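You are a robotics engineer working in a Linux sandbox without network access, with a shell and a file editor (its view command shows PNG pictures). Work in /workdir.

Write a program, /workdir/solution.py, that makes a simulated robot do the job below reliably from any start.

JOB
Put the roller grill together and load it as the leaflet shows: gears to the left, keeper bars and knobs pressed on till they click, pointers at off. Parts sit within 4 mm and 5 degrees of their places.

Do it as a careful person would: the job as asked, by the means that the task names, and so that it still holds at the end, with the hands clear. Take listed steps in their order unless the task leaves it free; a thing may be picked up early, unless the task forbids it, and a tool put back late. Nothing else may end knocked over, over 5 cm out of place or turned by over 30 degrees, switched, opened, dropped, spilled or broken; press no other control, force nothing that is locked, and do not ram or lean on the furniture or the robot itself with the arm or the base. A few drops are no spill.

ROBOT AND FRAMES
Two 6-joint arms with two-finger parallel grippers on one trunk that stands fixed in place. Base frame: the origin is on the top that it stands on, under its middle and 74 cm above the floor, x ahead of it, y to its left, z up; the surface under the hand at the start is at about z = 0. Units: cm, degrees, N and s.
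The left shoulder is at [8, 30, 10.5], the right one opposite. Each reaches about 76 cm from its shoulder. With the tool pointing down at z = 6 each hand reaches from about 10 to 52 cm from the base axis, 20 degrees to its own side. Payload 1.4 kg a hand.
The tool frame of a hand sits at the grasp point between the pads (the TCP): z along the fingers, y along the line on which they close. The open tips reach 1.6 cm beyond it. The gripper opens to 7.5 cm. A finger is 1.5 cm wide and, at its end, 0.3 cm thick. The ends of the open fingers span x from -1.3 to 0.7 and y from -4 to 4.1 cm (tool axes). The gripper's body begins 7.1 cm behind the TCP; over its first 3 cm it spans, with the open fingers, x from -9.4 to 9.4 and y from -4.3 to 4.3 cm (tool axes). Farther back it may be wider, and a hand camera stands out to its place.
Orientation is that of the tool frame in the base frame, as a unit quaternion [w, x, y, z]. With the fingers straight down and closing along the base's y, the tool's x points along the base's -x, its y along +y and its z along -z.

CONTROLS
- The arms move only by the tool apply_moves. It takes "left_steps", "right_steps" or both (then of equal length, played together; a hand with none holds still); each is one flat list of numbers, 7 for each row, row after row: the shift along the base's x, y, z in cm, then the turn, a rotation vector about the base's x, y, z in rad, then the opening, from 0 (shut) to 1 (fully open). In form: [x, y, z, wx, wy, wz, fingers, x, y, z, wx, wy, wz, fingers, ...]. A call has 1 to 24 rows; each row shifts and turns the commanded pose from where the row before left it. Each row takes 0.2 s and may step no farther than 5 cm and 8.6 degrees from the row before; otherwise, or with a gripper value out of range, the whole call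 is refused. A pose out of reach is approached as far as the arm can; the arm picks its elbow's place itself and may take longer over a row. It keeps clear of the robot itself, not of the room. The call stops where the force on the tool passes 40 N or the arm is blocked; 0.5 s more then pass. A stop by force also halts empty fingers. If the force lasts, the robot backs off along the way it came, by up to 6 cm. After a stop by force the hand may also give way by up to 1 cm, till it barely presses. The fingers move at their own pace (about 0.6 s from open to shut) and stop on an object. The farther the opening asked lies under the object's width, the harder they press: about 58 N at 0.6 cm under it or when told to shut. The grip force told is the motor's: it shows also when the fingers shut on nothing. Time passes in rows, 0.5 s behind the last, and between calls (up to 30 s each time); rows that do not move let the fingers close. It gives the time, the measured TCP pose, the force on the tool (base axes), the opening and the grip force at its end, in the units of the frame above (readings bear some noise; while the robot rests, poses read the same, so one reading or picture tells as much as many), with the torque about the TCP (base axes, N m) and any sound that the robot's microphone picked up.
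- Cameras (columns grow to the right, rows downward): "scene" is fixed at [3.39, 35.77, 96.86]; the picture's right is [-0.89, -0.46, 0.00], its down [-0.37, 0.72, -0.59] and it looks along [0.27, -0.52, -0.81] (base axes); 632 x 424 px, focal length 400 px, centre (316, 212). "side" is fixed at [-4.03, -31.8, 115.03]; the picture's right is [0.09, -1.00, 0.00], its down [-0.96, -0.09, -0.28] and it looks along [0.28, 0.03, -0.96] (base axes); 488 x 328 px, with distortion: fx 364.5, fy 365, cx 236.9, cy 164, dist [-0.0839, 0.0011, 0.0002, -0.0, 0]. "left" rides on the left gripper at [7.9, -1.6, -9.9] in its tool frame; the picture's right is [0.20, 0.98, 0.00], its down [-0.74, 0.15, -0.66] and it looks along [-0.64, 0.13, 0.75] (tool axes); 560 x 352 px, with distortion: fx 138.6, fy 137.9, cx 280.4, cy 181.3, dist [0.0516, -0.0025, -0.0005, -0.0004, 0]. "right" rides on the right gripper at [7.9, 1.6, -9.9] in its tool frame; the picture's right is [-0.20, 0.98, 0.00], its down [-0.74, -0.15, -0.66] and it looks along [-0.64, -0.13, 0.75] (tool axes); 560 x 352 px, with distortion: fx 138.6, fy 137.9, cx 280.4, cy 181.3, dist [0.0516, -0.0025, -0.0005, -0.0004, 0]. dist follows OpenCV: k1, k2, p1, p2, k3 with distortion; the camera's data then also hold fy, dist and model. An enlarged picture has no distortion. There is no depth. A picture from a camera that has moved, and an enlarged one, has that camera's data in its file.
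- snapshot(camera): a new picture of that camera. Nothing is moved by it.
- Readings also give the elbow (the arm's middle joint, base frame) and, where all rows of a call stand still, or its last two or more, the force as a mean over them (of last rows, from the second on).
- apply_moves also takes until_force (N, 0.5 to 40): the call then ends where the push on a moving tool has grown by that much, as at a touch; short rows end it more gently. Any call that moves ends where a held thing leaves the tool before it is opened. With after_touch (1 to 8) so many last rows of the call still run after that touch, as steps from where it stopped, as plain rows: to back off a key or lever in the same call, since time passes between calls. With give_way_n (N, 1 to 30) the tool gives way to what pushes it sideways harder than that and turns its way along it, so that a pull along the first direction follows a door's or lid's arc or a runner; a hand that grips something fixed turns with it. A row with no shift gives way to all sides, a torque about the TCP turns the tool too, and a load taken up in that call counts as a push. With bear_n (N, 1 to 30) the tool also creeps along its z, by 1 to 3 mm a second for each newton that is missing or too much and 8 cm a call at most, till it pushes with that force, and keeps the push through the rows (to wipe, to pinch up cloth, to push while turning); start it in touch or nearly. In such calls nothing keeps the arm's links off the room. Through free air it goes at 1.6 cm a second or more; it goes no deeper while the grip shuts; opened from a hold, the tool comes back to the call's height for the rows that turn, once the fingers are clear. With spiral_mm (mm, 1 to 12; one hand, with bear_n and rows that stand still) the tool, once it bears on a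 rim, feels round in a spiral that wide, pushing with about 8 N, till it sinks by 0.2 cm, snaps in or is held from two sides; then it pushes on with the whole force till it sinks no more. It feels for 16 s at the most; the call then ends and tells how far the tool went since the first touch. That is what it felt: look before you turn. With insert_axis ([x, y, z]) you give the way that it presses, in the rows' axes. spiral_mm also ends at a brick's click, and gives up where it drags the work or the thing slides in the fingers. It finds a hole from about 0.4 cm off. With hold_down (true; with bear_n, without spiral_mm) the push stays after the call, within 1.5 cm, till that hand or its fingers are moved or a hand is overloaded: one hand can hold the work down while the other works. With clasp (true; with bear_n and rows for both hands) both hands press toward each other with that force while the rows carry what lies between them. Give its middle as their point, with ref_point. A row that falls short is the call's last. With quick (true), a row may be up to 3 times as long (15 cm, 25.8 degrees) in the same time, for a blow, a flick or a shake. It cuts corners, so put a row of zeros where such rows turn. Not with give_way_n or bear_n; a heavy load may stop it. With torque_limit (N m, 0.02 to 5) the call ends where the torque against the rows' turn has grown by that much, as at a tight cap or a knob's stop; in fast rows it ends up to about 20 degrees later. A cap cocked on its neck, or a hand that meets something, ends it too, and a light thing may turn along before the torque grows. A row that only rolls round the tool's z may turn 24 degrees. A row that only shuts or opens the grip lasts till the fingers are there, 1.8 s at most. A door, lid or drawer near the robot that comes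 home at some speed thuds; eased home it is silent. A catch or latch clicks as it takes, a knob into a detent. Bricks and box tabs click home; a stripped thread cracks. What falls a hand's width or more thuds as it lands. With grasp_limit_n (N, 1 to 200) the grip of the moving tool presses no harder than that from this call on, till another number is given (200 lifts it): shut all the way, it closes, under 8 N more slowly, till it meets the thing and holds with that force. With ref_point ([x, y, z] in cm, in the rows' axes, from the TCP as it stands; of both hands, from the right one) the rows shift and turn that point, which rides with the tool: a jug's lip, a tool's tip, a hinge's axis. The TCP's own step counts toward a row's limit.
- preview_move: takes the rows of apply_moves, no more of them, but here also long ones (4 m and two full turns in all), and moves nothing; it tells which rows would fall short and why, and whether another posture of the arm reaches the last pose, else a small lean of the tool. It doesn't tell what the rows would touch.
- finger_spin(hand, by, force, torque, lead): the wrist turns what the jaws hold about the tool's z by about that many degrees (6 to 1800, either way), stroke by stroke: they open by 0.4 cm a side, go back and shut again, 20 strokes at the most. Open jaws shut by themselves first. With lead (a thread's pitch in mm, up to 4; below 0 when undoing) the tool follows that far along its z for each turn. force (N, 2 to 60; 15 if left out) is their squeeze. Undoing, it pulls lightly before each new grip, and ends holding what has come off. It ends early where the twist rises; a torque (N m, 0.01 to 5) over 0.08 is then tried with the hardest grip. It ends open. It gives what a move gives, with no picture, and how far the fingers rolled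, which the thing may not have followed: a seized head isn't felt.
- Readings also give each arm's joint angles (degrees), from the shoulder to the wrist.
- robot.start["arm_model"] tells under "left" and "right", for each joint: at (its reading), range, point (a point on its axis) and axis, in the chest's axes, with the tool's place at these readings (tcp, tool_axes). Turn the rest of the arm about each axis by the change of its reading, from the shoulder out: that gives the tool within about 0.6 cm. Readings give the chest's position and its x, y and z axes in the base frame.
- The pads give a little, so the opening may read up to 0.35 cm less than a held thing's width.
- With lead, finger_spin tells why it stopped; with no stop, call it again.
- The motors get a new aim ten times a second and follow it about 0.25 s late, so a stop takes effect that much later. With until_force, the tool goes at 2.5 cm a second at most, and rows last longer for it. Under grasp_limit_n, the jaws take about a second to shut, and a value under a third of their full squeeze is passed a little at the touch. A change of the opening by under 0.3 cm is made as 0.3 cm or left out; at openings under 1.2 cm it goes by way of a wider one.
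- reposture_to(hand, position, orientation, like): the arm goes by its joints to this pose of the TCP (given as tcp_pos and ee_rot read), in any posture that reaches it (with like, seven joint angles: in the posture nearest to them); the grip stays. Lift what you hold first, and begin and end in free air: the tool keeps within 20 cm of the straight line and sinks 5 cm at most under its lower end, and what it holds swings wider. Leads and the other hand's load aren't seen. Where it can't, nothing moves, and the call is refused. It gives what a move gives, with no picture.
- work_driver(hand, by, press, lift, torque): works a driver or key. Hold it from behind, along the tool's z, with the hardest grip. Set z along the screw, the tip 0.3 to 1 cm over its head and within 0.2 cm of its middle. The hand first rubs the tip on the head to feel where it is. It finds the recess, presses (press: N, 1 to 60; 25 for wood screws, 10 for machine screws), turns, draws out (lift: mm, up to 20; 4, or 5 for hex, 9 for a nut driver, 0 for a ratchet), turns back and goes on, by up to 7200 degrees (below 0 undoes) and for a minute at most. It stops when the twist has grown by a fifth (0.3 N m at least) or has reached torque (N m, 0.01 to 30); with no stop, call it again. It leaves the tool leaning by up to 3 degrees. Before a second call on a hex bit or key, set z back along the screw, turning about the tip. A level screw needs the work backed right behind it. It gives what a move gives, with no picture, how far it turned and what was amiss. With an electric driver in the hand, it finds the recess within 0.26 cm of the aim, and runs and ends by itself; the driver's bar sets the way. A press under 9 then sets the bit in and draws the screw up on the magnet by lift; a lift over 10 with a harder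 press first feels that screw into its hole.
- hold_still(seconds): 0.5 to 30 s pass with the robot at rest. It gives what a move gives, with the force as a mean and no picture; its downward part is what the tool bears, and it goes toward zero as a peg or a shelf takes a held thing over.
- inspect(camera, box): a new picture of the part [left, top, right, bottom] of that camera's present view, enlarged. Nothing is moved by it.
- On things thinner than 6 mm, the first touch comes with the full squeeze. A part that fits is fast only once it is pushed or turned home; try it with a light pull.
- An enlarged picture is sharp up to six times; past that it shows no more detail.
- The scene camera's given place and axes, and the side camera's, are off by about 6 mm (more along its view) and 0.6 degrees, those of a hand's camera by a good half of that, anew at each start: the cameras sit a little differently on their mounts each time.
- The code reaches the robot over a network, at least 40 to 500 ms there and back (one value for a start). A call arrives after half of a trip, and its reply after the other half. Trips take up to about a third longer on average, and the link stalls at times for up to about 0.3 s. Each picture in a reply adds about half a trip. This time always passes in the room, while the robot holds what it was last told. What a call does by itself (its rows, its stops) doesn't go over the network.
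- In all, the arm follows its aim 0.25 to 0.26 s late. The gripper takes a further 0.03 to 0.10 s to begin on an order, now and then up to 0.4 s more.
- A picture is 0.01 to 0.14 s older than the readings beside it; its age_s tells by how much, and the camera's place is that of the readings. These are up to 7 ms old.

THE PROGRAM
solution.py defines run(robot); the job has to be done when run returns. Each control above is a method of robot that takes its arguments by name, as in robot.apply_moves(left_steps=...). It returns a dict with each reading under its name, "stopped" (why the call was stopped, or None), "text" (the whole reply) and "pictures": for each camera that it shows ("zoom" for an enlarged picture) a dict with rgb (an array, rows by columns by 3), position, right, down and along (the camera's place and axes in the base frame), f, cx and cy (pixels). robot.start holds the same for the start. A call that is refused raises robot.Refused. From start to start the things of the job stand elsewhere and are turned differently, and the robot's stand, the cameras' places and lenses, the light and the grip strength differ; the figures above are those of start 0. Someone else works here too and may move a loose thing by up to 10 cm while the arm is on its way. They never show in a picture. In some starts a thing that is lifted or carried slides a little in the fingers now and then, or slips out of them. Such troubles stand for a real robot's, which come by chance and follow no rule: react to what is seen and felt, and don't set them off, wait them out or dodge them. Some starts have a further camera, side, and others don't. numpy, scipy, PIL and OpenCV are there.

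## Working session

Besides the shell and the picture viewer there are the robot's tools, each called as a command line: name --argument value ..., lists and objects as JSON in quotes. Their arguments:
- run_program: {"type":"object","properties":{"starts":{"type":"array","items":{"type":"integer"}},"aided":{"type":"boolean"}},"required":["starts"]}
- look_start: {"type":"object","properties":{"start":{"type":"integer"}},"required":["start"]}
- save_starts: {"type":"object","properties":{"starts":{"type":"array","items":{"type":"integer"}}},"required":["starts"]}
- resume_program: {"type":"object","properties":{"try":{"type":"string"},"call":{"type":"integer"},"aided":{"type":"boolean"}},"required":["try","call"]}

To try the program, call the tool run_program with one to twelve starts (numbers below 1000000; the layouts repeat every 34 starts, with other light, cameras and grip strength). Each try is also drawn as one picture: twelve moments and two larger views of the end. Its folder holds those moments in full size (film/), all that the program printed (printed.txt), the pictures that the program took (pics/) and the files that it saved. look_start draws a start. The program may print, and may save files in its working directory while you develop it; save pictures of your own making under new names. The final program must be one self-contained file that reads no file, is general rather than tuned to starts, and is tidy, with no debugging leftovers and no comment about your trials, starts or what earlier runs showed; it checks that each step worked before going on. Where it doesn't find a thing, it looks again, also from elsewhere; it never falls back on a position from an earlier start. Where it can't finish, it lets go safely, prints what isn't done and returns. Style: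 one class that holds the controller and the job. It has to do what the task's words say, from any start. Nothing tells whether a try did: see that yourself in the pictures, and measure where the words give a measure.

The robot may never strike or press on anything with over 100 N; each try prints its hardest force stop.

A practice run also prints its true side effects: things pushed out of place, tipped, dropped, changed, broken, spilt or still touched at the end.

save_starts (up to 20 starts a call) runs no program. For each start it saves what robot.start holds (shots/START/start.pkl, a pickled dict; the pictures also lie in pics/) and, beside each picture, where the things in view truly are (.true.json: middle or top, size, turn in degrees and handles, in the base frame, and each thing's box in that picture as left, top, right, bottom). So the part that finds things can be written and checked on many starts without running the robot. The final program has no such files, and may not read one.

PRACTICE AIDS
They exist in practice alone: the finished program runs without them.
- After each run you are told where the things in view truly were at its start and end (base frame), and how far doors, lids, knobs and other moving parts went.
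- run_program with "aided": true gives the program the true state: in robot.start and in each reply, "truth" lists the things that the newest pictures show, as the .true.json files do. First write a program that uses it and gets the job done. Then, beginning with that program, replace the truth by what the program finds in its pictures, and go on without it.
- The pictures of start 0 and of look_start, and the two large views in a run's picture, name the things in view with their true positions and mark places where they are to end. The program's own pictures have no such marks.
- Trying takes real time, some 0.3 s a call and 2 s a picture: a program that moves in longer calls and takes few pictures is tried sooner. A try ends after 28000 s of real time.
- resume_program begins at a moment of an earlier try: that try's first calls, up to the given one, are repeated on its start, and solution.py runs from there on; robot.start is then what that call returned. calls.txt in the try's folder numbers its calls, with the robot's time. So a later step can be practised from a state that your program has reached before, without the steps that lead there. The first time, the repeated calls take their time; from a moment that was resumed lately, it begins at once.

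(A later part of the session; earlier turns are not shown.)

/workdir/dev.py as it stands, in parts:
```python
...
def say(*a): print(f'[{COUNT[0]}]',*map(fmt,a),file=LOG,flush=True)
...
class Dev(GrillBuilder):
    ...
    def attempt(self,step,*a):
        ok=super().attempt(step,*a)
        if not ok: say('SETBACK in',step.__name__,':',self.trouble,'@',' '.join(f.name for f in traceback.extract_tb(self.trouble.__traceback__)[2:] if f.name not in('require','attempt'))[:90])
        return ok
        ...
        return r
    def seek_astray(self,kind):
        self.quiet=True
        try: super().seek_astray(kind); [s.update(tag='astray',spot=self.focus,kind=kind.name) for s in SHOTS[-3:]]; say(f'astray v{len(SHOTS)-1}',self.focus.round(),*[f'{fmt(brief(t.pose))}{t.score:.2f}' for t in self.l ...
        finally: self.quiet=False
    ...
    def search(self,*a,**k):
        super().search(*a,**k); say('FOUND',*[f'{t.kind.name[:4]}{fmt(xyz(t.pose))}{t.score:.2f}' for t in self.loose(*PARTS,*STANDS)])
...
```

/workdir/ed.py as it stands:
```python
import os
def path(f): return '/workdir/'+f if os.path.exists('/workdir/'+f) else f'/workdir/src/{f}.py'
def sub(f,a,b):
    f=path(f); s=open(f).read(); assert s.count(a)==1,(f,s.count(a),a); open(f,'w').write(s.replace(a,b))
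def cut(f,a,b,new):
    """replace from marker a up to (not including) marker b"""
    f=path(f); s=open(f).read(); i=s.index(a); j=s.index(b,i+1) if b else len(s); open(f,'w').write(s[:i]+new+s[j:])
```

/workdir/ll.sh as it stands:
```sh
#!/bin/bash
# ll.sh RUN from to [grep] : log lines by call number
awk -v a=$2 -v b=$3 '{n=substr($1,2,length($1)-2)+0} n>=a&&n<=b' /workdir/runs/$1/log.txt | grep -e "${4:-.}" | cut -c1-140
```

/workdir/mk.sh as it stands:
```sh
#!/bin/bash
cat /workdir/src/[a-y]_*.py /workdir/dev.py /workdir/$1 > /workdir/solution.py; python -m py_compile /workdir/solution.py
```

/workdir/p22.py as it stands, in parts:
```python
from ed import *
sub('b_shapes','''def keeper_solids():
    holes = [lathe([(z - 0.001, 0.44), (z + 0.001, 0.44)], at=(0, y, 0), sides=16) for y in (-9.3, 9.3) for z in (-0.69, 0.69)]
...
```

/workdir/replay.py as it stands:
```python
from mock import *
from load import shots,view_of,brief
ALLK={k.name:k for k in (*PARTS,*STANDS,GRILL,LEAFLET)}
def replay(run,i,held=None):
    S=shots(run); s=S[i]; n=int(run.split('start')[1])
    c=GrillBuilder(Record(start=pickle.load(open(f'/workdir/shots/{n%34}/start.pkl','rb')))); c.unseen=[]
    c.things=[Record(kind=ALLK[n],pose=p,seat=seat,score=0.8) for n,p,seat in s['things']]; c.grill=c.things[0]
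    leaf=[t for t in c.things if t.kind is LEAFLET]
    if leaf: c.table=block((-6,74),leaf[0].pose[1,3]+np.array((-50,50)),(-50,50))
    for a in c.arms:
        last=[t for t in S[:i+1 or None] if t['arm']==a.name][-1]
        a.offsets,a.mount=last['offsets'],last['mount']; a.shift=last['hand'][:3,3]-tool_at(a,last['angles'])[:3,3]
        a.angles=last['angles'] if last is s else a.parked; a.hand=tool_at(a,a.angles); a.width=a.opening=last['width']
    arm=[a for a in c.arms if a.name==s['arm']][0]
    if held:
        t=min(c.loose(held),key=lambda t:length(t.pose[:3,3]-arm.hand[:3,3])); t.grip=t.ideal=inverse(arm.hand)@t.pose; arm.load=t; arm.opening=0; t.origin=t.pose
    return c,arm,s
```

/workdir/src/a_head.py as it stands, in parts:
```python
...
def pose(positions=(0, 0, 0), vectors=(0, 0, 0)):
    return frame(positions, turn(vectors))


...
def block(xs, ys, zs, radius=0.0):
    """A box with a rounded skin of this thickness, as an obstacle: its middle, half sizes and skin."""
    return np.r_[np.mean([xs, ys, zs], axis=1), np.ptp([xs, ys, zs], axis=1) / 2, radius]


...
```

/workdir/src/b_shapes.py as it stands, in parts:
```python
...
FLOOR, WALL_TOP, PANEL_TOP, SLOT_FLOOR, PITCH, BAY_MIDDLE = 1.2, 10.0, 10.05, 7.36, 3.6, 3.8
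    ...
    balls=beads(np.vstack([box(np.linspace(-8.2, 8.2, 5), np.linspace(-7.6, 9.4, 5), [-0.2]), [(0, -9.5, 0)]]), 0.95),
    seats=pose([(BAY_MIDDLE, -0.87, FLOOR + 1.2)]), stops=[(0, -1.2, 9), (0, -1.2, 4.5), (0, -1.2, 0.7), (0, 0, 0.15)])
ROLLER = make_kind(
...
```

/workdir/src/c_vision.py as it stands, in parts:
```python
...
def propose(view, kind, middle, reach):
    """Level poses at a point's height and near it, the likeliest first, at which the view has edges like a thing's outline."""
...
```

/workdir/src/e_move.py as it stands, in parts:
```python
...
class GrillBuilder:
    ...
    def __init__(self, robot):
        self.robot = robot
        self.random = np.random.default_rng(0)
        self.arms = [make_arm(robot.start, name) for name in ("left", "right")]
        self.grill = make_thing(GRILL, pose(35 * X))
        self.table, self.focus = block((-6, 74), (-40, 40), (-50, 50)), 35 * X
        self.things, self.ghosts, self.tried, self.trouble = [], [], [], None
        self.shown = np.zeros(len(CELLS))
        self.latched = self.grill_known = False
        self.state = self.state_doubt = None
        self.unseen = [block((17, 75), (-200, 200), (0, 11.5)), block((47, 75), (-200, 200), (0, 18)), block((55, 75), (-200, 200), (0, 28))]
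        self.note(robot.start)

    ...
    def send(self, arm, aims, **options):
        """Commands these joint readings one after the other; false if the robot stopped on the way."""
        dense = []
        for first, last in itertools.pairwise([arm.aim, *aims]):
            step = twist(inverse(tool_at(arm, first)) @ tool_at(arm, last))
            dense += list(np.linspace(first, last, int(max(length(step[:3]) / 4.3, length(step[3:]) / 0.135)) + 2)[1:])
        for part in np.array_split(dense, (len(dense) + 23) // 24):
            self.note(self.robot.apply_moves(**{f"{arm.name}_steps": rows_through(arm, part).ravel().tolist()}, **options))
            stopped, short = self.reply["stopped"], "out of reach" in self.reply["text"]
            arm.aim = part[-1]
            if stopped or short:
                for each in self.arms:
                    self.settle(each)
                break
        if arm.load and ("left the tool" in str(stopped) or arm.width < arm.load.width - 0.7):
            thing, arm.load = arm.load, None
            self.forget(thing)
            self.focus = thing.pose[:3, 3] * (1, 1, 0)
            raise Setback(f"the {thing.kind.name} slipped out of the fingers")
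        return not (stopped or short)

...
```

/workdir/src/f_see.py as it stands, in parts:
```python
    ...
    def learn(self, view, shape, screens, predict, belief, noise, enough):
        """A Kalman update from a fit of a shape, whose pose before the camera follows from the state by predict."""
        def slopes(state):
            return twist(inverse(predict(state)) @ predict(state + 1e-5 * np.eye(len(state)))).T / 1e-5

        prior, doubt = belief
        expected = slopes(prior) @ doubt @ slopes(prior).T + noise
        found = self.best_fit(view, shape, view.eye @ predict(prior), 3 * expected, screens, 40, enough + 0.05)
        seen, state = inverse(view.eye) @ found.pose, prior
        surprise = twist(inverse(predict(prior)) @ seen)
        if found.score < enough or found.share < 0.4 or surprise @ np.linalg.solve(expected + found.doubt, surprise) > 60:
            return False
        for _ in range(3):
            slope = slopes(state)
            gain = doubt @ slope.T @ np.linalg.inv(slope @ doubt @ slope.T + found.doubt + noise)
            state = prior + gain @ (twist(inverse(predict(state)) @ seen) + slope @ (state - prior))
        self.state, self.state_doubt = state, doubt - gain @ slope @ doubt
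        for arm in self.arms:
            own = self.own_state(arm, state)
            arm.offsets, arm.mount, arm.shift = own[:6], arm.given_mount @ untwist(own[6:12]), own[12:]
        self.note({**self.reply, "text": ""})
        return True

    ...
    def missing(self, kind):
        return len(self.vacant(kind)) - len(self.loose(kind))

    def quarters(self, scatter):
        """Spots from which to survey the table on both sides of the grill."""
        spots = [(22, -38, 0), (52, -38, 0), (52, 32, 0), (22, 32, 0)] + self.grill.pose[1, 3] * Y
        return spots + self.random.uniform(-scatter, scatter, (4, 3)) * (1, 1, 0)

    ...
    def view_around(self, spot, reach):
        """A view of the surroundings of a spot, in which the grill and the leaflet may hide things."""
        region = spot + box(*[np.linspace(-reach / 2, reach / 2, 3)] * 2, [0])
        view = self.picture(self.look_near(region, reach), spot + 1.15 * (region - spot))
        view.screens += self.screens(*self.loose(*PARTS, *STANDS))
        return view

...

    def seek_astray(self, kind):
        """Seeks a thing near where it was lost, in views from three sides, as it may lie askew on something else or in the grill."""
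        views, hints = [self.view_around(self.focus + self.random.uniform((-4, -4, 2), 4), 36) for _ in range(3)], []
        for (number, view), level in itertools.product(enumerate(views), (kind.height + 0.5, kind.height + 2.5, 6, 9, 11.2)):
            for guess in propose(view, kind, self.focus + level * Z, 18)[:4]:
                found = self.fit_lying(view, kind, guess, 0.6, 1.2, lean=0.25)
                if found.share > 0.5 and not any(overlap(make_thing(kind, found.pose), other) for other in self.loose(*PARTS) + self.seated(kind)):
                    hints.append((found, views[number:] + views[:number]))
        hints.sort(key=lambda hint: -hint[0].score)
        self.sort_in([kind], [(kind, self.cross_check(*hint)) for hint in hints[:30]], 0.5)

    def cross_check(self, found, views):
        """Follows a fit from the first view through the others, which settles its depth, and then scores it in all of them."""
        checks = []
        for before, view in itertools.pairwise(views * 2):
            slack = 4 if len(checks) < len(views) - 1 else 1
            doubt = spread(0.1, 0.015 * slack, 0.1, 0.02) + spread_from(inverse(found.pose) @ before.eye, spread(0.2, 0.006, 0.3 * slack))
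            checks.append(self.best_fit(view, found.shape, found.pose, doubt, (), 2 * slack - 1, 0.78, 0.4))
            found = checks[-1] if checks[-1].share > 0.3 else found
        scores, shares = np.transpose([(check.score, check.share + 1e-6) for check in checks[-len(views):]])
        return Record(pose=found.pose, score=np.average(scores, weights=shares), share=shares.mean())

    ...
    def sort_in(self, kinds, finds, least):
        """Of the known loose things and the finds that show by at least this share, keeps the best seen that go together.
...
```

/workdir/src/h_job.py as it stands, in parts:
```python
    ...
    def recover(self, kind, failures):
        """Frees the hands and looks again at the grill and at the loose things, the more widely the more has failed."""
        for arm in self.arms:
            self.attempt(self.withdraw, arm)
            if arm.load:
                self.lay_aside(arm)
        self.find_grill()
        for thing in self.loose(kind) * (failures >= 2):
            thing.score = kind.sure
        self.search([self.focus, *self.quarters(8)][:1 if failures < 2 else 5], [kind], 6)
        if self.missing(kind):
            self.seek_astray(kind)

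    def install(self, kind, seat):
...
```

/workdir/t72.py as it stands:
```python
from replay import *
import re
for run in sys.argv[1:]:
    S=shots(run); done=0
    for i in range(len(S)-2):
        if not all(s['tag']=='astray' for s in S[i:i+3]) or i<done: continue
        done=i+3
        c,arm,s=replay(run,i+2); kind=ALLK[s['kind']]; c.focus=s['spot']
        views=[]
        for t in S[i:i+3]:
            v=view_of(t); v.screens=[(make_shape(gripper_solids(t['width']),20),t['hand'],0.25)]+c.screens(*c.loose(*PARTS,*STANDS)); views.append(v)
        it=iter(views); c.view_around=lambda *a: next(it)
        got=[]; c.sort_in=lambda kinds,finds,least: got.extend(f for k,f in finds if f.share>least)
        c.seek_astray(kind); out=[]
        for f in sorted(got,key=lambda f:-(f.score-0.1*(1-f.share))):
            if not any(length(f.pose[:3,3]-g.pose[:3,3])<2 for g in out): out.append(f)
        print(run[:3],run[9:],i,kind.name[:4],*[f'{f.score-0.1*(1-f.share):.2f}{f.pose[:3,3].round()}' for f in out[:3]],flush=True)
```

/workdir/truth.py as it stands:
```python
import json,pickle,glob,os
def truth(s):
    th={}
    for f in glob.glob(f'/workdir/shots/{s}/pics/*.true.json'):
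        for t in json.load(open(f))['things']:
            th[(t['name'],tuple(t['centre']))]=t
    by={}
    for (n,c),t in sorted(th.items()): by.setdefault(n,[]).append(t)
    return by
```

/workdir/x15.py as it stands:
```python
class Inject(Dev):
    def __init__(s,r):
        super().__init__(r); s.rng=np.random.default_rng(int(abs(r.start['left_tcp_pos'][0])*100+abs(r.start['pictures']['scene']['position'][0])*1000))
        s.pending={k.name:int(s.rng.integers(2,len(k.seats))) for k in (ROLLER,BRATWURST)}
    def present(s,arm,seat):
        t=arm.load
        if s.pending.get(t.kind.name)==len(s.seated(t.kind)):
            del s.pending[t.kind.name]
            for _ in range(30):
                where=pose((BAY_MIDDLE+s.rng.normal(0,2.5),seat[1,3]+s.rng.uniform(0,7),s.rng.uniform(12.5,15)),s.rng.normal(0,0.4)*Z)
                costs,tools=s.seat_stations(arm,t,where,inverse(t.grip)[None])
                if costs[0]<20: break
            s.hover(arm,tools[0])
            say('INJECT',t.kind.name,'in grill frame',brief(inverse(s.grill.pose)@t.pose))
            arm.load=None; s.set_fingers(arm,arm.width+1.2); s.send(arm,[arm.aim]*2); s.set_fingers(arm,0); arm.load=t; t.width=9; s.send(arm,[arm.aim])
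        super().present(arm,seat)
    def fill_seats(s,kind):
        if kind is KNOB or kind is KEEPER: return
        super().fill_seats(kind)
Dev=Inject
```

```bash
cd /workdir && cat > p24.py <<'EOF'
from ed import *
sub('e_move','''        self.table, self.focus = block((-6, 74), (-40, 40), (-50, 50)), 35 * X
''','''        self.table = block((-6, 74), (-40, 40), (-50, 50))
        self.focus = self.drop_zone = 35 * X
''')
sub('e_move','''            self.focus = thing.pose[:3, 3] * (1, 1, 0)
''','''            self.focus = self.drop_zone = thing.pose[:3, 3] * (1, 1, 0)
''')
sub('f_see','''    def seek_astray(self, kind):
        """Seeks a thing near where it was lost, in views from three sides, as it may lie askew on something else or in the grill."""
        views, hints = [self.view_around(self.focus + self.random.uniform((-4, -4, 2), 4), 36) for _ in range(3)], []
''','''    def seek_astray(self, kind, spot):
        """Seeks a thing near a spot in views from three sides, as it may lie askew on something else or in the grill."""
        views, hints = [self.view_around(spot + self.random.uniform((-4, -4, 2), 4), 36) for _ in range(3)], []
''')
sub('f_see','''propose(view, kind, self.focus + level * Z, 18)''','''propose(view, kind, spot + level * Z, 18)''')
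sub('f_see','''        self.sort_in([kind], [(kind, self.cross_check(*hint)) for hint in hints[:30]], 0.5)

    def cross_check(self, found, views):
        """Follows a fit from the first view through the others, which settles its depth, and then scores it in all of them."""
''','''        self.sort_in([kind], [(kind, self.cross_check(*hint, kind.sure - 0.69)) for hint in hints[:30]], 0.5)

    def cross_check(self, found, views, bonus):
        """Follows a fit from the first view through the others, which settles its depth, and then scores it in all of them."""
''')
sub('f_see','''score=np.average(scores, weights=shares), share''','''score=np.average(scores, weights=shares) + bonus, share''')
sub('h_job','''        self.search([self.focus, *self.quarters(8)][:1 if failures < 2 else 5], [kind], 6)
        if self.missing(kind):
            self.seek_astray(kind)
''','''        self.search([self.focus], [kind], 0)
        if self.missing(kind):
            self.attempt(self.seek_astray, kind, self.focus)
        self.search(self.quarters(8) if failures >= 2 else [], [kind], 6)
        if self.missing(kind) or failures >= 2:
            self.seek_astray(kind, self.drop_zone)
''')
sub('h_job','''        for _ in range(3):
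            failures = sum(''','''        self.drop_zone = self.grill.pose[:3, 3] * (1, 1, 0)
        for _ in range(3):
            failures = sum(''')
sub('dev.py','''    def seek_astray(self,kind):
        self.quiet=True
        try: super().seek_astray(kind); [s.update(tag='astray',spot=self.focus,kind=kind.name) for s in SHOTS[-3:]]; say(f'astray v{len(SHOTS)-1}',self.focus.round(),''','''    def seek_astray(self,kind,spot):
        self.quiet=True
        try: super().seek_astray(kind,spot); [s.update(tag='astray',spot=spot,kind=kind.name) for s in SHOTS[-3:]]; say(f'astray v{len(SHOTS)-1}',spot.round(),''')
sub('t72.py','c.seek_astray(kind)','c.seek_astray(kind,c.focus)')
EOF
python p24.py; cat t72a.txt | tail -8; ./ll.sh 051_start394 160 180 | cut -c1-130 | tail -32;  ./ll.sh 051_start394 250 300 "CHECK\|PLAN\|seat\|SETB"
```

```text
038 27 333 brat 0.43[ 53. -12.   8.] 0.38[ 53. -14.  11.] 0.36[ 57. -12.   8.]
038 27 344 brat 0.62[35.  8. 10.] 0.30[58. -1.  7.] 0.29[56. -2. 10.]
038 29 127 knob 0.57[40. 32.  2.] 0.54[54. 21. 11.] 0.54[65. 21.  2.]
038 29 157 knob 0.53[11. 27.  1.] 0.50[2. 4. 8.] 0.48[12. 26.  3.]
038 29 168 knob 0.61[12. 27.  1.] 0.52[13. 26.  3.] 0.51[ 8. 29.  1.]
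038 29 179 knob 0.51[-4.  2.  3.] 0.49[ 6. 28.  1.] 0.48[2. 2. 5.]
038 29 190 knob 0.51[-0. -5.  4.] 0.50[19.  7. 12.] 0.49[-2.  1.  4.]
038 29 201 knob 0.67[12. 27.  1.] 0.60[12. 26.  3.] 0.53[2. 3. 7.]
[160]   steer 1/0.15 [0.01 0.02 -0 -1.1 -0.3 0.2] z 3.62 F [-2 -1 -2] lag [-0.3 0.1 -1.7 -1.8 -0.8 -0.8]
[161]  v36 drip p 0.84/0.49 [0.03 0.06 -0.07 -0.4 -0 -0.1]
[161]  v36 grill 0.81/0.09 [0.1 -0.02 0.01 -0 -0.1 -0.1]
[161]  seat [-0.09 0.05 0.28 -1.1 -0.3 0.3]
[162]   fingers 3.60 -> 3.57 0.10
[164]  v37 grill 0.79/0.49 [0.06 0.05 -0.12 -0.1 -0.3 -0.1]
[164]  v37 drip p 0.85/0.76 [-0.05 0.3 0.01 0.1 -0.1 -0.1]
[164] CHECK drip pan [-0.05 0.3 0.01 0.1 -0.1 -0.1]
[167]  v38 grill 0.79/0.55 [0.06 0.11 -0.11 0 -0.3 -0.2]
[167]  v38 drip p 0.83/0.77 [-0.18 0.37 -0 -0.2 -0.5 0]
[167] CHECK drip pan [-0.18 0.37 -0 -0.2 -0.5 0]
[172]  v39 grill 0.79/0.85 [0.08 -0.07 0.02 -0.3 0 -0.4]
[172] GRILL moved [-0.22 0.01 0.11 -0 0.3 0.4]
[175]  v40 grill 0.77/0.34 [0.2 -0.1 -0.08 -0.1 0 -0.3]
[175]  v40 drip p 0.83/0.79 [-0.15 0.31 0.11 -0.3 0.3 0.2]
[175] CHECK drip pan [-0.15 0.31 0.11 -0.3 0.3 0.2]
[179]  v41 grill 0.81/0.47 [-0.05 -0.01 -0.08 -0 -0.1 -0]
[179]  v41 drip p 0.81/0.60 [-0.27 0.32 -0.04 -0.1 -0.2 0]
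[179] CHECK drip pan [-0.27 0.32 -0.04 -0.1 -0.2 0]
[179] SETBACK in bring : the drip pan doesn't sit in its place @ confirm
[250] CHECK drip pan [-0.15 0.26 0.06 0.4 0.5 -0.3]
[258] CHECK drip pan [-0.15 0.3 0.09 -0.4 0.1 0]
[261] CHECK drip pan [0.01 0.24 -0 0.1 -0.8 -0.4]
[264] CHECK drip pan [-0.18 0.22 0.14 0.2 -0.2 0.3]
[267] CHECK drip pan [-0.15 0.27 0.1 0.2 -0 0.2]
[274] CHECK drip pan [-0.14 0.32 0.01 -0 0.1 -0]
[277] CHECK drip pan [-0.19 0.31 -0.03 -0 0.2 0]
[277] SETBACK in confirm : the drip pan doesn't sit in its place @ 
[277] PLAN drip pan right 1.82 [32.7 -23.6 2.4 -95]
[293]  seat [0.56 -0.87 14.13 8.4 6.3 -0.1]
[297]  seat [0.01 -1.31 10.44 0.1 0.6 0.2]
```

```bash
cd /workdir && cat > t73.py <<'EOF'
import glob,re,numpy as np,sys
np.set_printoptions(precision=2,suppress=True,linewidth=200)
for name in('drip pan','roller','keeper bar','knob','bratwurst'):
    rows=[]
    for f in sorted(sum([glob.glob(f'runs/{r}_*/log.txt') for r in sys.argv[1:]],[])):
        last=None
        for l in open(f):
            m=re.search(r' seat \[(.*)\]',l)
            if m: last=np.array(m[1].split(),float)
            m=re.search(f'CHECK {name} '+r'\[(.*)\]',l)
            if m and last is not None: rows.append(np.r_[last,np.array(m[1].split(),float)]); last=None
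    r=np.array(rows); print(name,len(r),'mean',r[:,6:].mean(0),'sd',r[:,6:].std(0),'shift sd',(r[:,6:8]-r[:,:2]).std(0),'max',np.sort(np.hypot(r[:,6],r[:,7]))[-4:])
EOF
python t73.py 040 043 050 051
```

```text
drip pan 42 mean [-0.06  0.09  0.03  0.55  0.15 -0.09] sd [0.11 0.09 0.05 0.37 0.37 0.35] shift sd [0.11 0.07] max [0.3  0.33 0.33 0.37]
roller 187 mean [ 0.    0.02  0.06  0.   -0.06  0.01] sd [0.08 0.05 0.06 0.   0.29 0.22] shift sd [0.06 0.05] max [0.19 0.21 0.21 0.24]
keeper bar 64 mean [-0.01 -0.07  0.03 -0.39  0.27 -0.11] sd [0.08 0.07 0.07 0.33 0.64 0.32] shift sd [0.09 0.08] max [0.22 0.22 0.23 0.25]
knob 68 mean [-0.   -0.05  0.34 -0.04 -0.1   0.08] sd [0.06 0.04 0.09 0.33 0.31 2.01] shift sd [0.1  0.05] max [0.17 0.19 0.21 0.23]
bratwurst 146 mean [-0.07  0.01  0.05  0.   -0.03  0.01] sd [0.11 0.07 0.05 0.   0.17 0.24] shift sd [0.08 0.1 ] max [0.28 0.29 0.33 0.79]
```

```bash
cd /workdir && python - <<'EOF'
from ed import *
sub('b_shapes','(BAY_MIDDLE, -0.87, FLOOR + 1.2)','(BAY_MIDDLE, -0.93, FLOOR + 1.2)')
sub('x15.py','''    def fill_seats''','''    def recover(s,kind,failures):
        if failures>=4: raise KeyboardInterrupt
        super().recover(kind,failures)
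    def work(s):
        try: super().work()
        except KeyboardInterrupt: say('GIVEUP'); print('gave up')
    def fill_seats''')
EOF
./mk.sh x15.py; python mock.py 10
```

```text
10 dr: R1 | ro: L1 L1 L1 L1 L2 | ke: R2 R0 | kn: L3 L13>L0 | br: R2 R2 R2 R2 19s
```

run_program --starts '[376,380,387,394,395,386]'

```text
start 376: the program ran to its end; ended at 1508 s after 853 calls; force stops 0; side effects: none; picture: runs/052_start376/film.png
truly, at the start (base frame, cm): roller grill middle [37.1, 0.0, 5.6], turned -95.0 degrees; drip pan middle [27.0, -28.1, 1.2], turned -90.0 degrees; steel roller middle [25.5, 33.8, 2.7], turned -89.0 degrees; steel roller middle [30.3, 33.8, 2.7], turned -89.0 degrees; steel roller middle [35.1, 33.9, 2.7], turned -89.0 degrees; steel roller middle [39.9, 33.9, 2.7], turned -89.0 degrees; steel roller middle [44.7, 34.0, 2.7], turned -89.0 degrees; bratwurst middle [52.4, -25.1, 2.1], turned -4.0 degrees; bratwurst middle [65.0, -28.0, 1.1], turned -77.0 degrees; bratwurst middle [52.1, -47.8, 1.1], turned -142.0 degrees; bratwurst middle [51.4, -38.2, 2.1], turned -4.0 degrees; keeper bar middle [32.5, -39.8, 0.7], turned -90.0 degrees; dial knob middle [54.4, 42.0, 1.0], turned -93.0 degrees; keeper bar middle [33.1, -51.1, 0.7], turned -58.0 degrees; dial knob middle [62.8, 39.5, 1.0], turned -157.0 degrees; roller rest middle [35.1, 33.9, 1.4], turned -89.0 degrees
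truly, at the end (base frame, cm): roller grill middle [37.1, 0.0, 5.6], turned -95.0 degrees; drip pan middle [35.9, -3.8, 2.4], turned -95.0 degrees; steel roller middle [36.8, -3.8, 7.8], turned -95.0 degrees; steel roller middle [40.4, -4.0, 7.8], turned -95.0 degrees; steel roller middle [44.0, -4.4, 7.8], turned -95.0 degrees; steel roller middle [29.6, -3.4, 7.8], turned -95.0 degrees; steel roller middle [33.2, -3.6, 7.8], turned -95.0 degrees; bratwurst middle [38.6, -3.9, 9.4], turned 85.0 degrees; bratwurst middle [31.4, -3.1, 9.4], turned 85.0 degrees; bratwurst middle [35.0, -3.6, 9.3], turned -95.0 degrees; bratwurst middle [42.2, -4.2, 9.3], turned 85.0 degrees; keeper bar middle [32.5, -39.8, 0.7], turned -90.0 degrees; dial knob middle [54.4, 42.0, 1.0], turned -93.0 degrees; keeper bar middle [33.1, -51.1, 0.7], turned -58.0 degrees; dial knob middle [62.8, 39.5, 1.0], turned -157.0 degrees; roller rest middle [35.1, 33.9, 1.4], turned -89.0 degrees

start 380: the program ran to its end; ended at 1184 s after 718 calls; force stops 0; side effects: none; picture: runs/052_start380/film.png
truly, at the start (base frame, cm): roller grill middle [39.6, -10.5, 5.6], turned -89.0 degrees; drip pan middle [31.6, -36.8, 1.2], turned -90.0 degrees; steel roller middle [8.0, 11.9, 1.4], turned 171.0 degrees; steel roller middle [23.1, 19.1, 2.7], turned -93.0 degrees; steel roller middle [27.9, 18.9, 2.7], turned -93.0 degrees; steel roller middle [32.7, 18.7, 2.7], turned -93.0 degrees; steel roller middle [37.5, 18.4, 2.7], turned -93.0 degrees; bratwurst middle [50.9, -33.2, 2.1], turned 10.0 degrees; bratwurst middle [51.7, -37.5, 2.1], turned 10.0 degrees; bratwurst middle [65.9, -46.8, 1.1], turned -60.0 degrees; bratwurst middle [45.0, -59.4, 1.1],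 turned 121.0 degrees; keeper bar middle [32.5, -49.8, 0.7], turned -90.0 degrees; dial knob middle [51.1, 18.4, 1.0], turned -73.0 degrees; keeper bar middle [26.9, -57.6, 0.7], turned -85.0 degrees; dial knob middle [56.6, 24.6, 1.0], turned -56.0 degrees; roller rest middle [27.9, 18.9, 1.4], turned -93.0 degrees
truly, at the end (base frame, cm): roller grill middle [39.6, -10.5, 5.6], turned -89.0 degrees; drip pan middle [38.9, -14.2, 2.4], turned -89.0 degrees; steel roller middle [46.9, -14.3, 7.8], turned -89.0 degrees; steel roller middle [43.3, -14.3, 7.8], turned -89.0 degrees; steel roller middle [39.7, -14.3, 7.8], turned -89.0 degrees; steel roller middle [36.0, -14.3, 7.8], turned -89.0 degrees; steel roller middle [32.4, -14.5, 7.8], turned -89.0 degrees; bratwurst middle [41.5, -14.3, 9.4], turned 91.0 degrees; bratwurst middle [45.1, -14.4, 9.4], turned 91.0 degrees; bratwurst middle [34.2, -14.3, 9.4], turned 91.0 degrees; bratwurst middle [37.8, -14.5, 9.3], turned -89.0 degrees; keeper bar middle [32.5, -49.8, 0.7], turned -90.0 degrees; dial knob middle [51.1, 18.4, 1.0], turned -73.0 degrees; keeper bar middle [26.9, -57.6, 0.7], turned -85.0 degrees; dial knob middle [56.6, 24.6, 1.0], turned -56.0 degrees; sausage board middle [52.1, -39.8, 1.1], turned 10.0 degrees

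start 387: the program ran to its end; ended at 1858 s after 726 calls; force stops 0; side effects: none; picture: runs/052_start387/film.png
truly, at the start (base frame, cm): roller grill middle [36.7, -10.2, 5.6], turned -90.0 degrees; drip pan middle [32.8, -37.0, 1.2], turned -91.0 degrees; steel roller middle [21.4, 23.7, 2.7], turned -91.0 degrees; steel roller middle [26.2, 23.6, 2.7], turned -91.0 degrees; steel roller middle [31.0, 23.5, 2.7], turned -91.0 degrees; steel roller middle [35.8, 23.5, 2.7], turned -91.0 degrees; steel roller middle [40.6, 23.4, 2.7], turned -91.0 degrees; bratwurst middle [52.5, -33.9, 2.1], turned 0.0 degrees; bratwurst middle [52.5, -38.3, 2.1], turned 0.0 degrees; bratwurst middle [52.5, -42.7, 2.1], turned 0.0 degrees; bratwurst middle [60.1, -57.5, 1.1], turned -16.0 degrees; keeper bar middle [20.8, -49.6, 0.7], turned -92.0 degrees; dial knob middle [63.4, 26.9, 1.0], turned 140.0 degrees; keeper bar middle [18.3, -55.9, 0.7], turned 83.0 degrees; dial knob middle [47.5, 38.4, 1.0], turned -106.0 degrees; roller rest middle [31.0, 23.5, 1.4], turned -91.0 degrees
truly, at the end (base frame, cm): roller grill middle [36.7, -10.2, 5.6], turned -90.0 degrees; drip pan middle [35.9, -13.9, 2.4], turned -91.0 degrees; steel roller middle [43.8, -14.2, 7.8], turned -90.0 degrees; steel roller middle [40.3, -13.9, 7.8], turned -90.0 degrees; steel roller middle [36.7, -14.1, 7.8], turned -90.0 degrees; steel roller middle [49.8, -14.6, 1.4], turned -93.0 degrees; steel roller middle [33.0, -14.2, 7.8], turned -90.0 degrees; bratwurst middle [52.5, -33.9, 2.1], turned 0.0 degrees; bratwurst middle [52.5, -38.3, 2.1], turned 0.0 degrees; bratwurst middle [52.5, -42.7, 2.1], turned 0.0 degrees; bratwurst middle [60.1, -57.5, 1.1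], turned -16.0 degrees; keeper bar middle [20.8, -49.6, 0.7], turned -92.0 degrees; dial knob middle [63.4, 26.9, 1.0], turned 140.0 degrees; keeper bar middle [18.3, -55.9, 0.7], turned 83.0 degrees; dial knob middle [47.5, 38.4, 1.0], turned -106.0 degrees; leaflet middle [61.2, -0.1, 13.3], turned -92.0 degrees
gave up

start 394: the program ran to its end; ended at 922 s after 652 calls; force stops 0; side effects: none; picture: runs/052_start394/film.png
truly, at the start (base frame, cm): roller grill middle [32.9, -19.6, 5.6], turned -94.0 degrees; drip pan middle [31.6, -46.8, 1.2], turned -90.0 degrees; steel roller middle [16.0, 14.5, 1.4], turned -129.0 degrees; steel roller middle [29.5, 12.0, 2.7], turned -79.0 degrees; steel roller middle [34.2, 12.9, 2.7], turned -79.0 degrees; steel roller middle [39.0, 13.8, 2.7], turned -79.0 degrees; steel roller middle [43.7, 14.7, 2.7], turned -79.0 degrees; bratwurst middle [53.2, -46.5, 2.1], turned 0.0 degrees; bratwurst middle [53.2, -50.9, 2.1], turned 0.0 degrees; bratwurst middle [39.7, -73.7, 1.1], turned 6.0 degrees; bratwurst middle [55.5, -66.2, 1.4], turned -64.0 degrees; keeper bar middle [29.6, -61.0, 0.7], turned -97.0 degrees; dial knob middle [56.0, 13.7, 1.0], turned -58.0 degrees; keeper bar middle [33.4, -65.8, 0.7], turned -91.0 degrees; dial knob middle [64.0, 17.4, 1.0], turned 96.0 degrees; roller rest middle [34.2, 12.9, 1.4], turned -79.0 degrees
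truly, at the end (base frame, cm): roller grill middle [32.9, -19.6, 5.6], turned -94.0 degrees; drip pan middle [31.7, -23.0, 2.4], turned -95.0 degrees; steel roller middle [39.9, -23.9, 7.8], turned -94.0 degrees; steel roller middle [36.3, -23.6, 7.8], turned -94.0 degrees; steel roller middle [32.6, -23.4, 7.8], turned -94.0 degrees; steel roller middle [29.1, -23.3, 7.8], turned -94.0 degrees; steel roller middle [25.5, -22.7, 7.8], turned -94.0 degrees; bratwurst middle [38.1, -23.8, 9.3], turned 86.0 degrees; bratwurst middle [34.5, -23.5, 9.3], turned 86.0 degrees; bratwurst middle [30.9, -23.4, 9.4], turned -94.0 degrees; bratwurst middle [27.3, -22.9, 9.3], turned 86.0 degrees; keeper bar middle [29.6, -61.0, 0.7], turned -97.0 degrees; dial knob middle [56.0, 13.7, 1.0], turned -58.0 degrees; keeper bar middle [33.4, -65.8, 0.7], turned -91.0 degrees; dial knob middle [64.0, 17.4, 1.0], turned 96.0 degrees; sausage board middle [53.1, -53.1, 1.1], turned 0.0 degrees

start 395: the program ran to its end; ended at 1190 s after 693 calls; force stops 0; side effects: none; picture: runs/052_start395/film.png
truly, at the start (base frame, cm): roller grill middle [37.9, -7.6, 5.6], turned -92.0 degrees; drip pan middle [30.9, -36.5, 1.2], turned 89.0 degrees; steel roller middle [16.9, 17.4, 1.4], turned -91.0 degrees; steel roller middle [22.7, 18.4, 1.4], turned -85.0 degrees; steel roller middle [36.7, 23.0, 2.7], turned -91.0 degrees; steel roller middle [41.5, 22.9, 2.7], turned -91.0 degrees; steel roller middle [46.3, 22.8, 2.7], turned -91.0 degrees; bratwurst middle [52.5, -33.9, 2.1], turned 0.0 degrees; bratwurst middle [36.1, -62.9, 1.1], turned -125.0 degrees; bratwurst middle [52.5, -42.7, 2.1], turned 0.0 degrees; bratwurst middle [57.3, -56.7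, 1.1], turned 180.0 degrees; keeper bar middle [30.9, -49.6, 0.7], turned -92.0 degrees; dial knob middle [60.2, 21.0, 1.0], turned -107.0 degrees; keeper bar middle [28.7, -54.1, 0.7], turned -91.0 degrees; dial knob middle [56.5, 26.8, 1.0], turned -77.0 degrees; roller rest middle [36.7, 23.0, 1.4], turned -91.0 degrees
truly, at the end (base frame, cm): roller grill middle [37.9, -7.6, 5.6], turned -92.0 degrees; drip pan middle [37.0, -11.4, 2.4], turned -92.0 degrees; steel roller middle [45.0, -11.8, 7.8], turned -92.0 degrees; steel roller middle [30.5, -11.3, 7.8], turned -92.0 degrees; steel roller middle [37.7, -11.6, 7.8], turned -92.0 degrees; steel roller middle [34.2, -11.4, 7.8], turned -92.0 degrees; steel roller middle [41.4, -11.5, 7.8], turned -92.0 degrees; bratwurst middle [39.6, -11.3, 9.4], turned 88.0 degrees; bratwurst middle [43.2, -11.7, 9.3], turned 88.0 degrees; bratwurst middle [36.0, -11.2, 9.4], turned 88.0 degrees; bratwurst middle [32.4, -11.0, 9.3], turned -92.0 degrees; keeper bar middle [30.9, -49.6, 0.7], turned -92.0 degrees; dial knob middle [60.2, 21.0, 1.0], turned -107.0 degrees; keeper bar middle [28.7, -54.1, 0.7], turned -91.0 degrees; dial knob middle [56.5, 26.8, 1.0], turned -77.0 degrees; sausage board middle [52.5, -40.7, 1.1], turned 0.0 degrees

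start 386: the program ran to its end; ended at 2133 s after 1131 calls; force stops 0; side effects: none; picture: runs/052_start386/film.png
truly, at the start (base frame, cm): roller grill middle [35.0, -3.9, 5.6], turned -94.0 degrees; drip pan middle [32.7, -33.1, 1.2], turned 89.0 degrees; steel roller middle [18.8, 31.4, 1.4], turned 72.0 degrees; steel roller middle [27.8, 27.4, 2.7], turned -104.0 degrees; steel roller middle [32.4, 26.3, 2.7], turned -104.0 degrees; steel roller middle [37.1, 25.2, 2.7], turned -104.0 degrees; steel roller middle [41.8, 24.0, 2.7], turned -104.0 degrees; bratwurst middle [55.7, -27.9, 2.1], turned 1.0 degrees; bratwurst middle [52.4, -50.3, 1.1], turned 11.0 degrees; bratwurst middle [55.9, -36.7, 2.1], turned 1.0 degrees; bratwurst middle [56.0, -41.1, 2.1], turned 1.0 degrees; keeper bar middle [30.1, -46.5, 0.7], turned -89.0 degrees; dial knob middle [52.4, 25.8, 1.0], turned 159.0 degrees; keeper bar middle [30.3, -55.6, 0.7], turned -72.0 degrees; dial knob middle [64.0, 29.6, 1.0], turned 35.0 degrees; roller rest middle [32.4, 26.3, 1.4], turned -104.0 degrees
truly, at the end (base frame, cm): roller grill middle [35.0, -3.9, 5.6], turned -94.0 degrees; drip pan middle [33.9, -7.7, 2.4], turned -94.0 degrees; steel roller middle [38.3, -8.2, 7.8], turned -94.0 degrees; steel roller middle [41.9, -8.3, 7.8], turned -94.0 degrees; steel roller middle [34.8, -7.6, 7.8], turned -94.0 degrees; steel roller middle [27.5, -7.3, 7.8], turned -94.0 degrees; steel roller middle [31.1, -7.6, 7.8], turned -94.0 degrees; bratwurst middle [32.9, -7.6, 9.3], turned 86.0 degrees; bratwurst middle [38.2, -10.9, 10.5], turned 86.0 degrees; bratwurst middle [40.1, -8.3, 9.3], turned 86.0 degrees; bratwurst middle [36.5, -8.0, 9.4], turned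 86.0 degrees; keeper bar middle [30.1, -46.5, 0.7], turned -89.0 degrees; dial knob middle [52.4, 25.8, 1.0], turned 159.0 degrees; keeper bar middle [30.3, -55.6, 0.7], turned -72.0 degrees; dial knob middle [64.0, 29.6, 1.0], turned 35.0 degrees; sausage board middle [55.8, -34.5, 1.1], turned 1.0 degrees
gave up
```

```bash
cd /workdir; cat mk.sh; ls; wc -l src/*.py
```

```text
#!/bin/bash
cat /workdir/src/[a-y]_*.py /workdir/dev.py /workdir/$1 > /workdir/solution.py; python -m py_compile /workdir/solution.py
__pycache__
a.txt
b.txt
cal1.pkl
cal9.pkl
cand_102.pkl
cand_104.pkl
cand_106.pkl
cand_109.pkl
cand_110.pkl
cand_112.pkl
cand_114.pkl
cand_116.pkl
cand_119.pkl
cand_123.pkl
cand_128.pkl
cand_131.pkl
d1.py
d2.py
d3.py
d4.py
d5.py
d6.py
d7.out
d7.py
d8.py
d9.py
dev.py
e1.py
e2.py
e3.py
e4.py
ed.py
explib.py
gp.pkl
ih_any.npy
ih_tone.npy
inhand.pkl
kin.py
kn_(1.59, 0.14).npy
kn_box.npy
kn_old.npy
knobs.pkl
leaf.pkl
leafims.pkl
lg.py
lg.sh
ll.sh
load.py
m.png
m2.png
mk.sh
mkexp.sh
mock.py
mock_a.txt
mock_b.txt
montage.py
ms.py
old
p1.py
p10.py
p11.py
p12.py
p13.py
p14.py
p15.py
p16.py
p17.py
p18.py
p19.py
p2.py
p20.py
p21.py
p22.py
p23.py
p24.py
p3.py
p4.py
p5.py
p7.py
p8.py
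p9.py
pfit.py
pics
plot.py
replay.py
runs
shots
solution.py
sq.py
src
start0
sv.py
sv2.py
t1.py
t10.py
t11.py
t12.py
t13.py
t14.py
t15.py
t16.py
t17.py
t18.py
t19.py
t2.py
t20.py
t21.py
t22.py
t23.py
t24.py
t25.py
t26.py
t27.py
t28.py
t29.py
t3.py
t30.py
t31.py
t32.py
t33.py
t34.py
t35.py
t36.py
t37.py
t38.py
t39.py
t4.py
t40.py
t41.py
t42.py
t43.py
t44.py
t45.py
t46.py
t47.py
t48.py
t49.py
t5.py
t50.py
t51.py
t52.py
t53.py
t54.py
t6.py
t60.py
t61.py
t62.py
t63.py
t64.py
t65.py
t66.py
t67.py
t68.py
t69.py
t7.py
t70.py
t71.py
t72.py
t72a.txt
t72b.txt
t73.py
t8.py
t9.py
top.py
truth.py
ver_102.pkl
ver_104.pkl
ver_106.pkl
ver_109.pkl
ver_110.pkl
ver_112.pkl
ver_114.pkl
ver_116.pkl
ver_119.pkl
ver_123.pkl
ver_128.pkl
ver_131.pkl
vis0.py
x0.py
x1.py
x10.py
x11.py
x12.py
x13.py
x14.py
x15.py
x2.py
x3.py
x4.py
x5.py
x6.py
x7.py
x8.py
x9.py
xr.py
xt.py
  179 src/a_head.py
  233 src/b_shapes.py
  192 src/c_vision.py
  123 src/d_arm.py
  253 src/e_move.py
  357 src/f_see.py
   84 src/g_plan.py
  296 src/h_job.py
 1717 total
```

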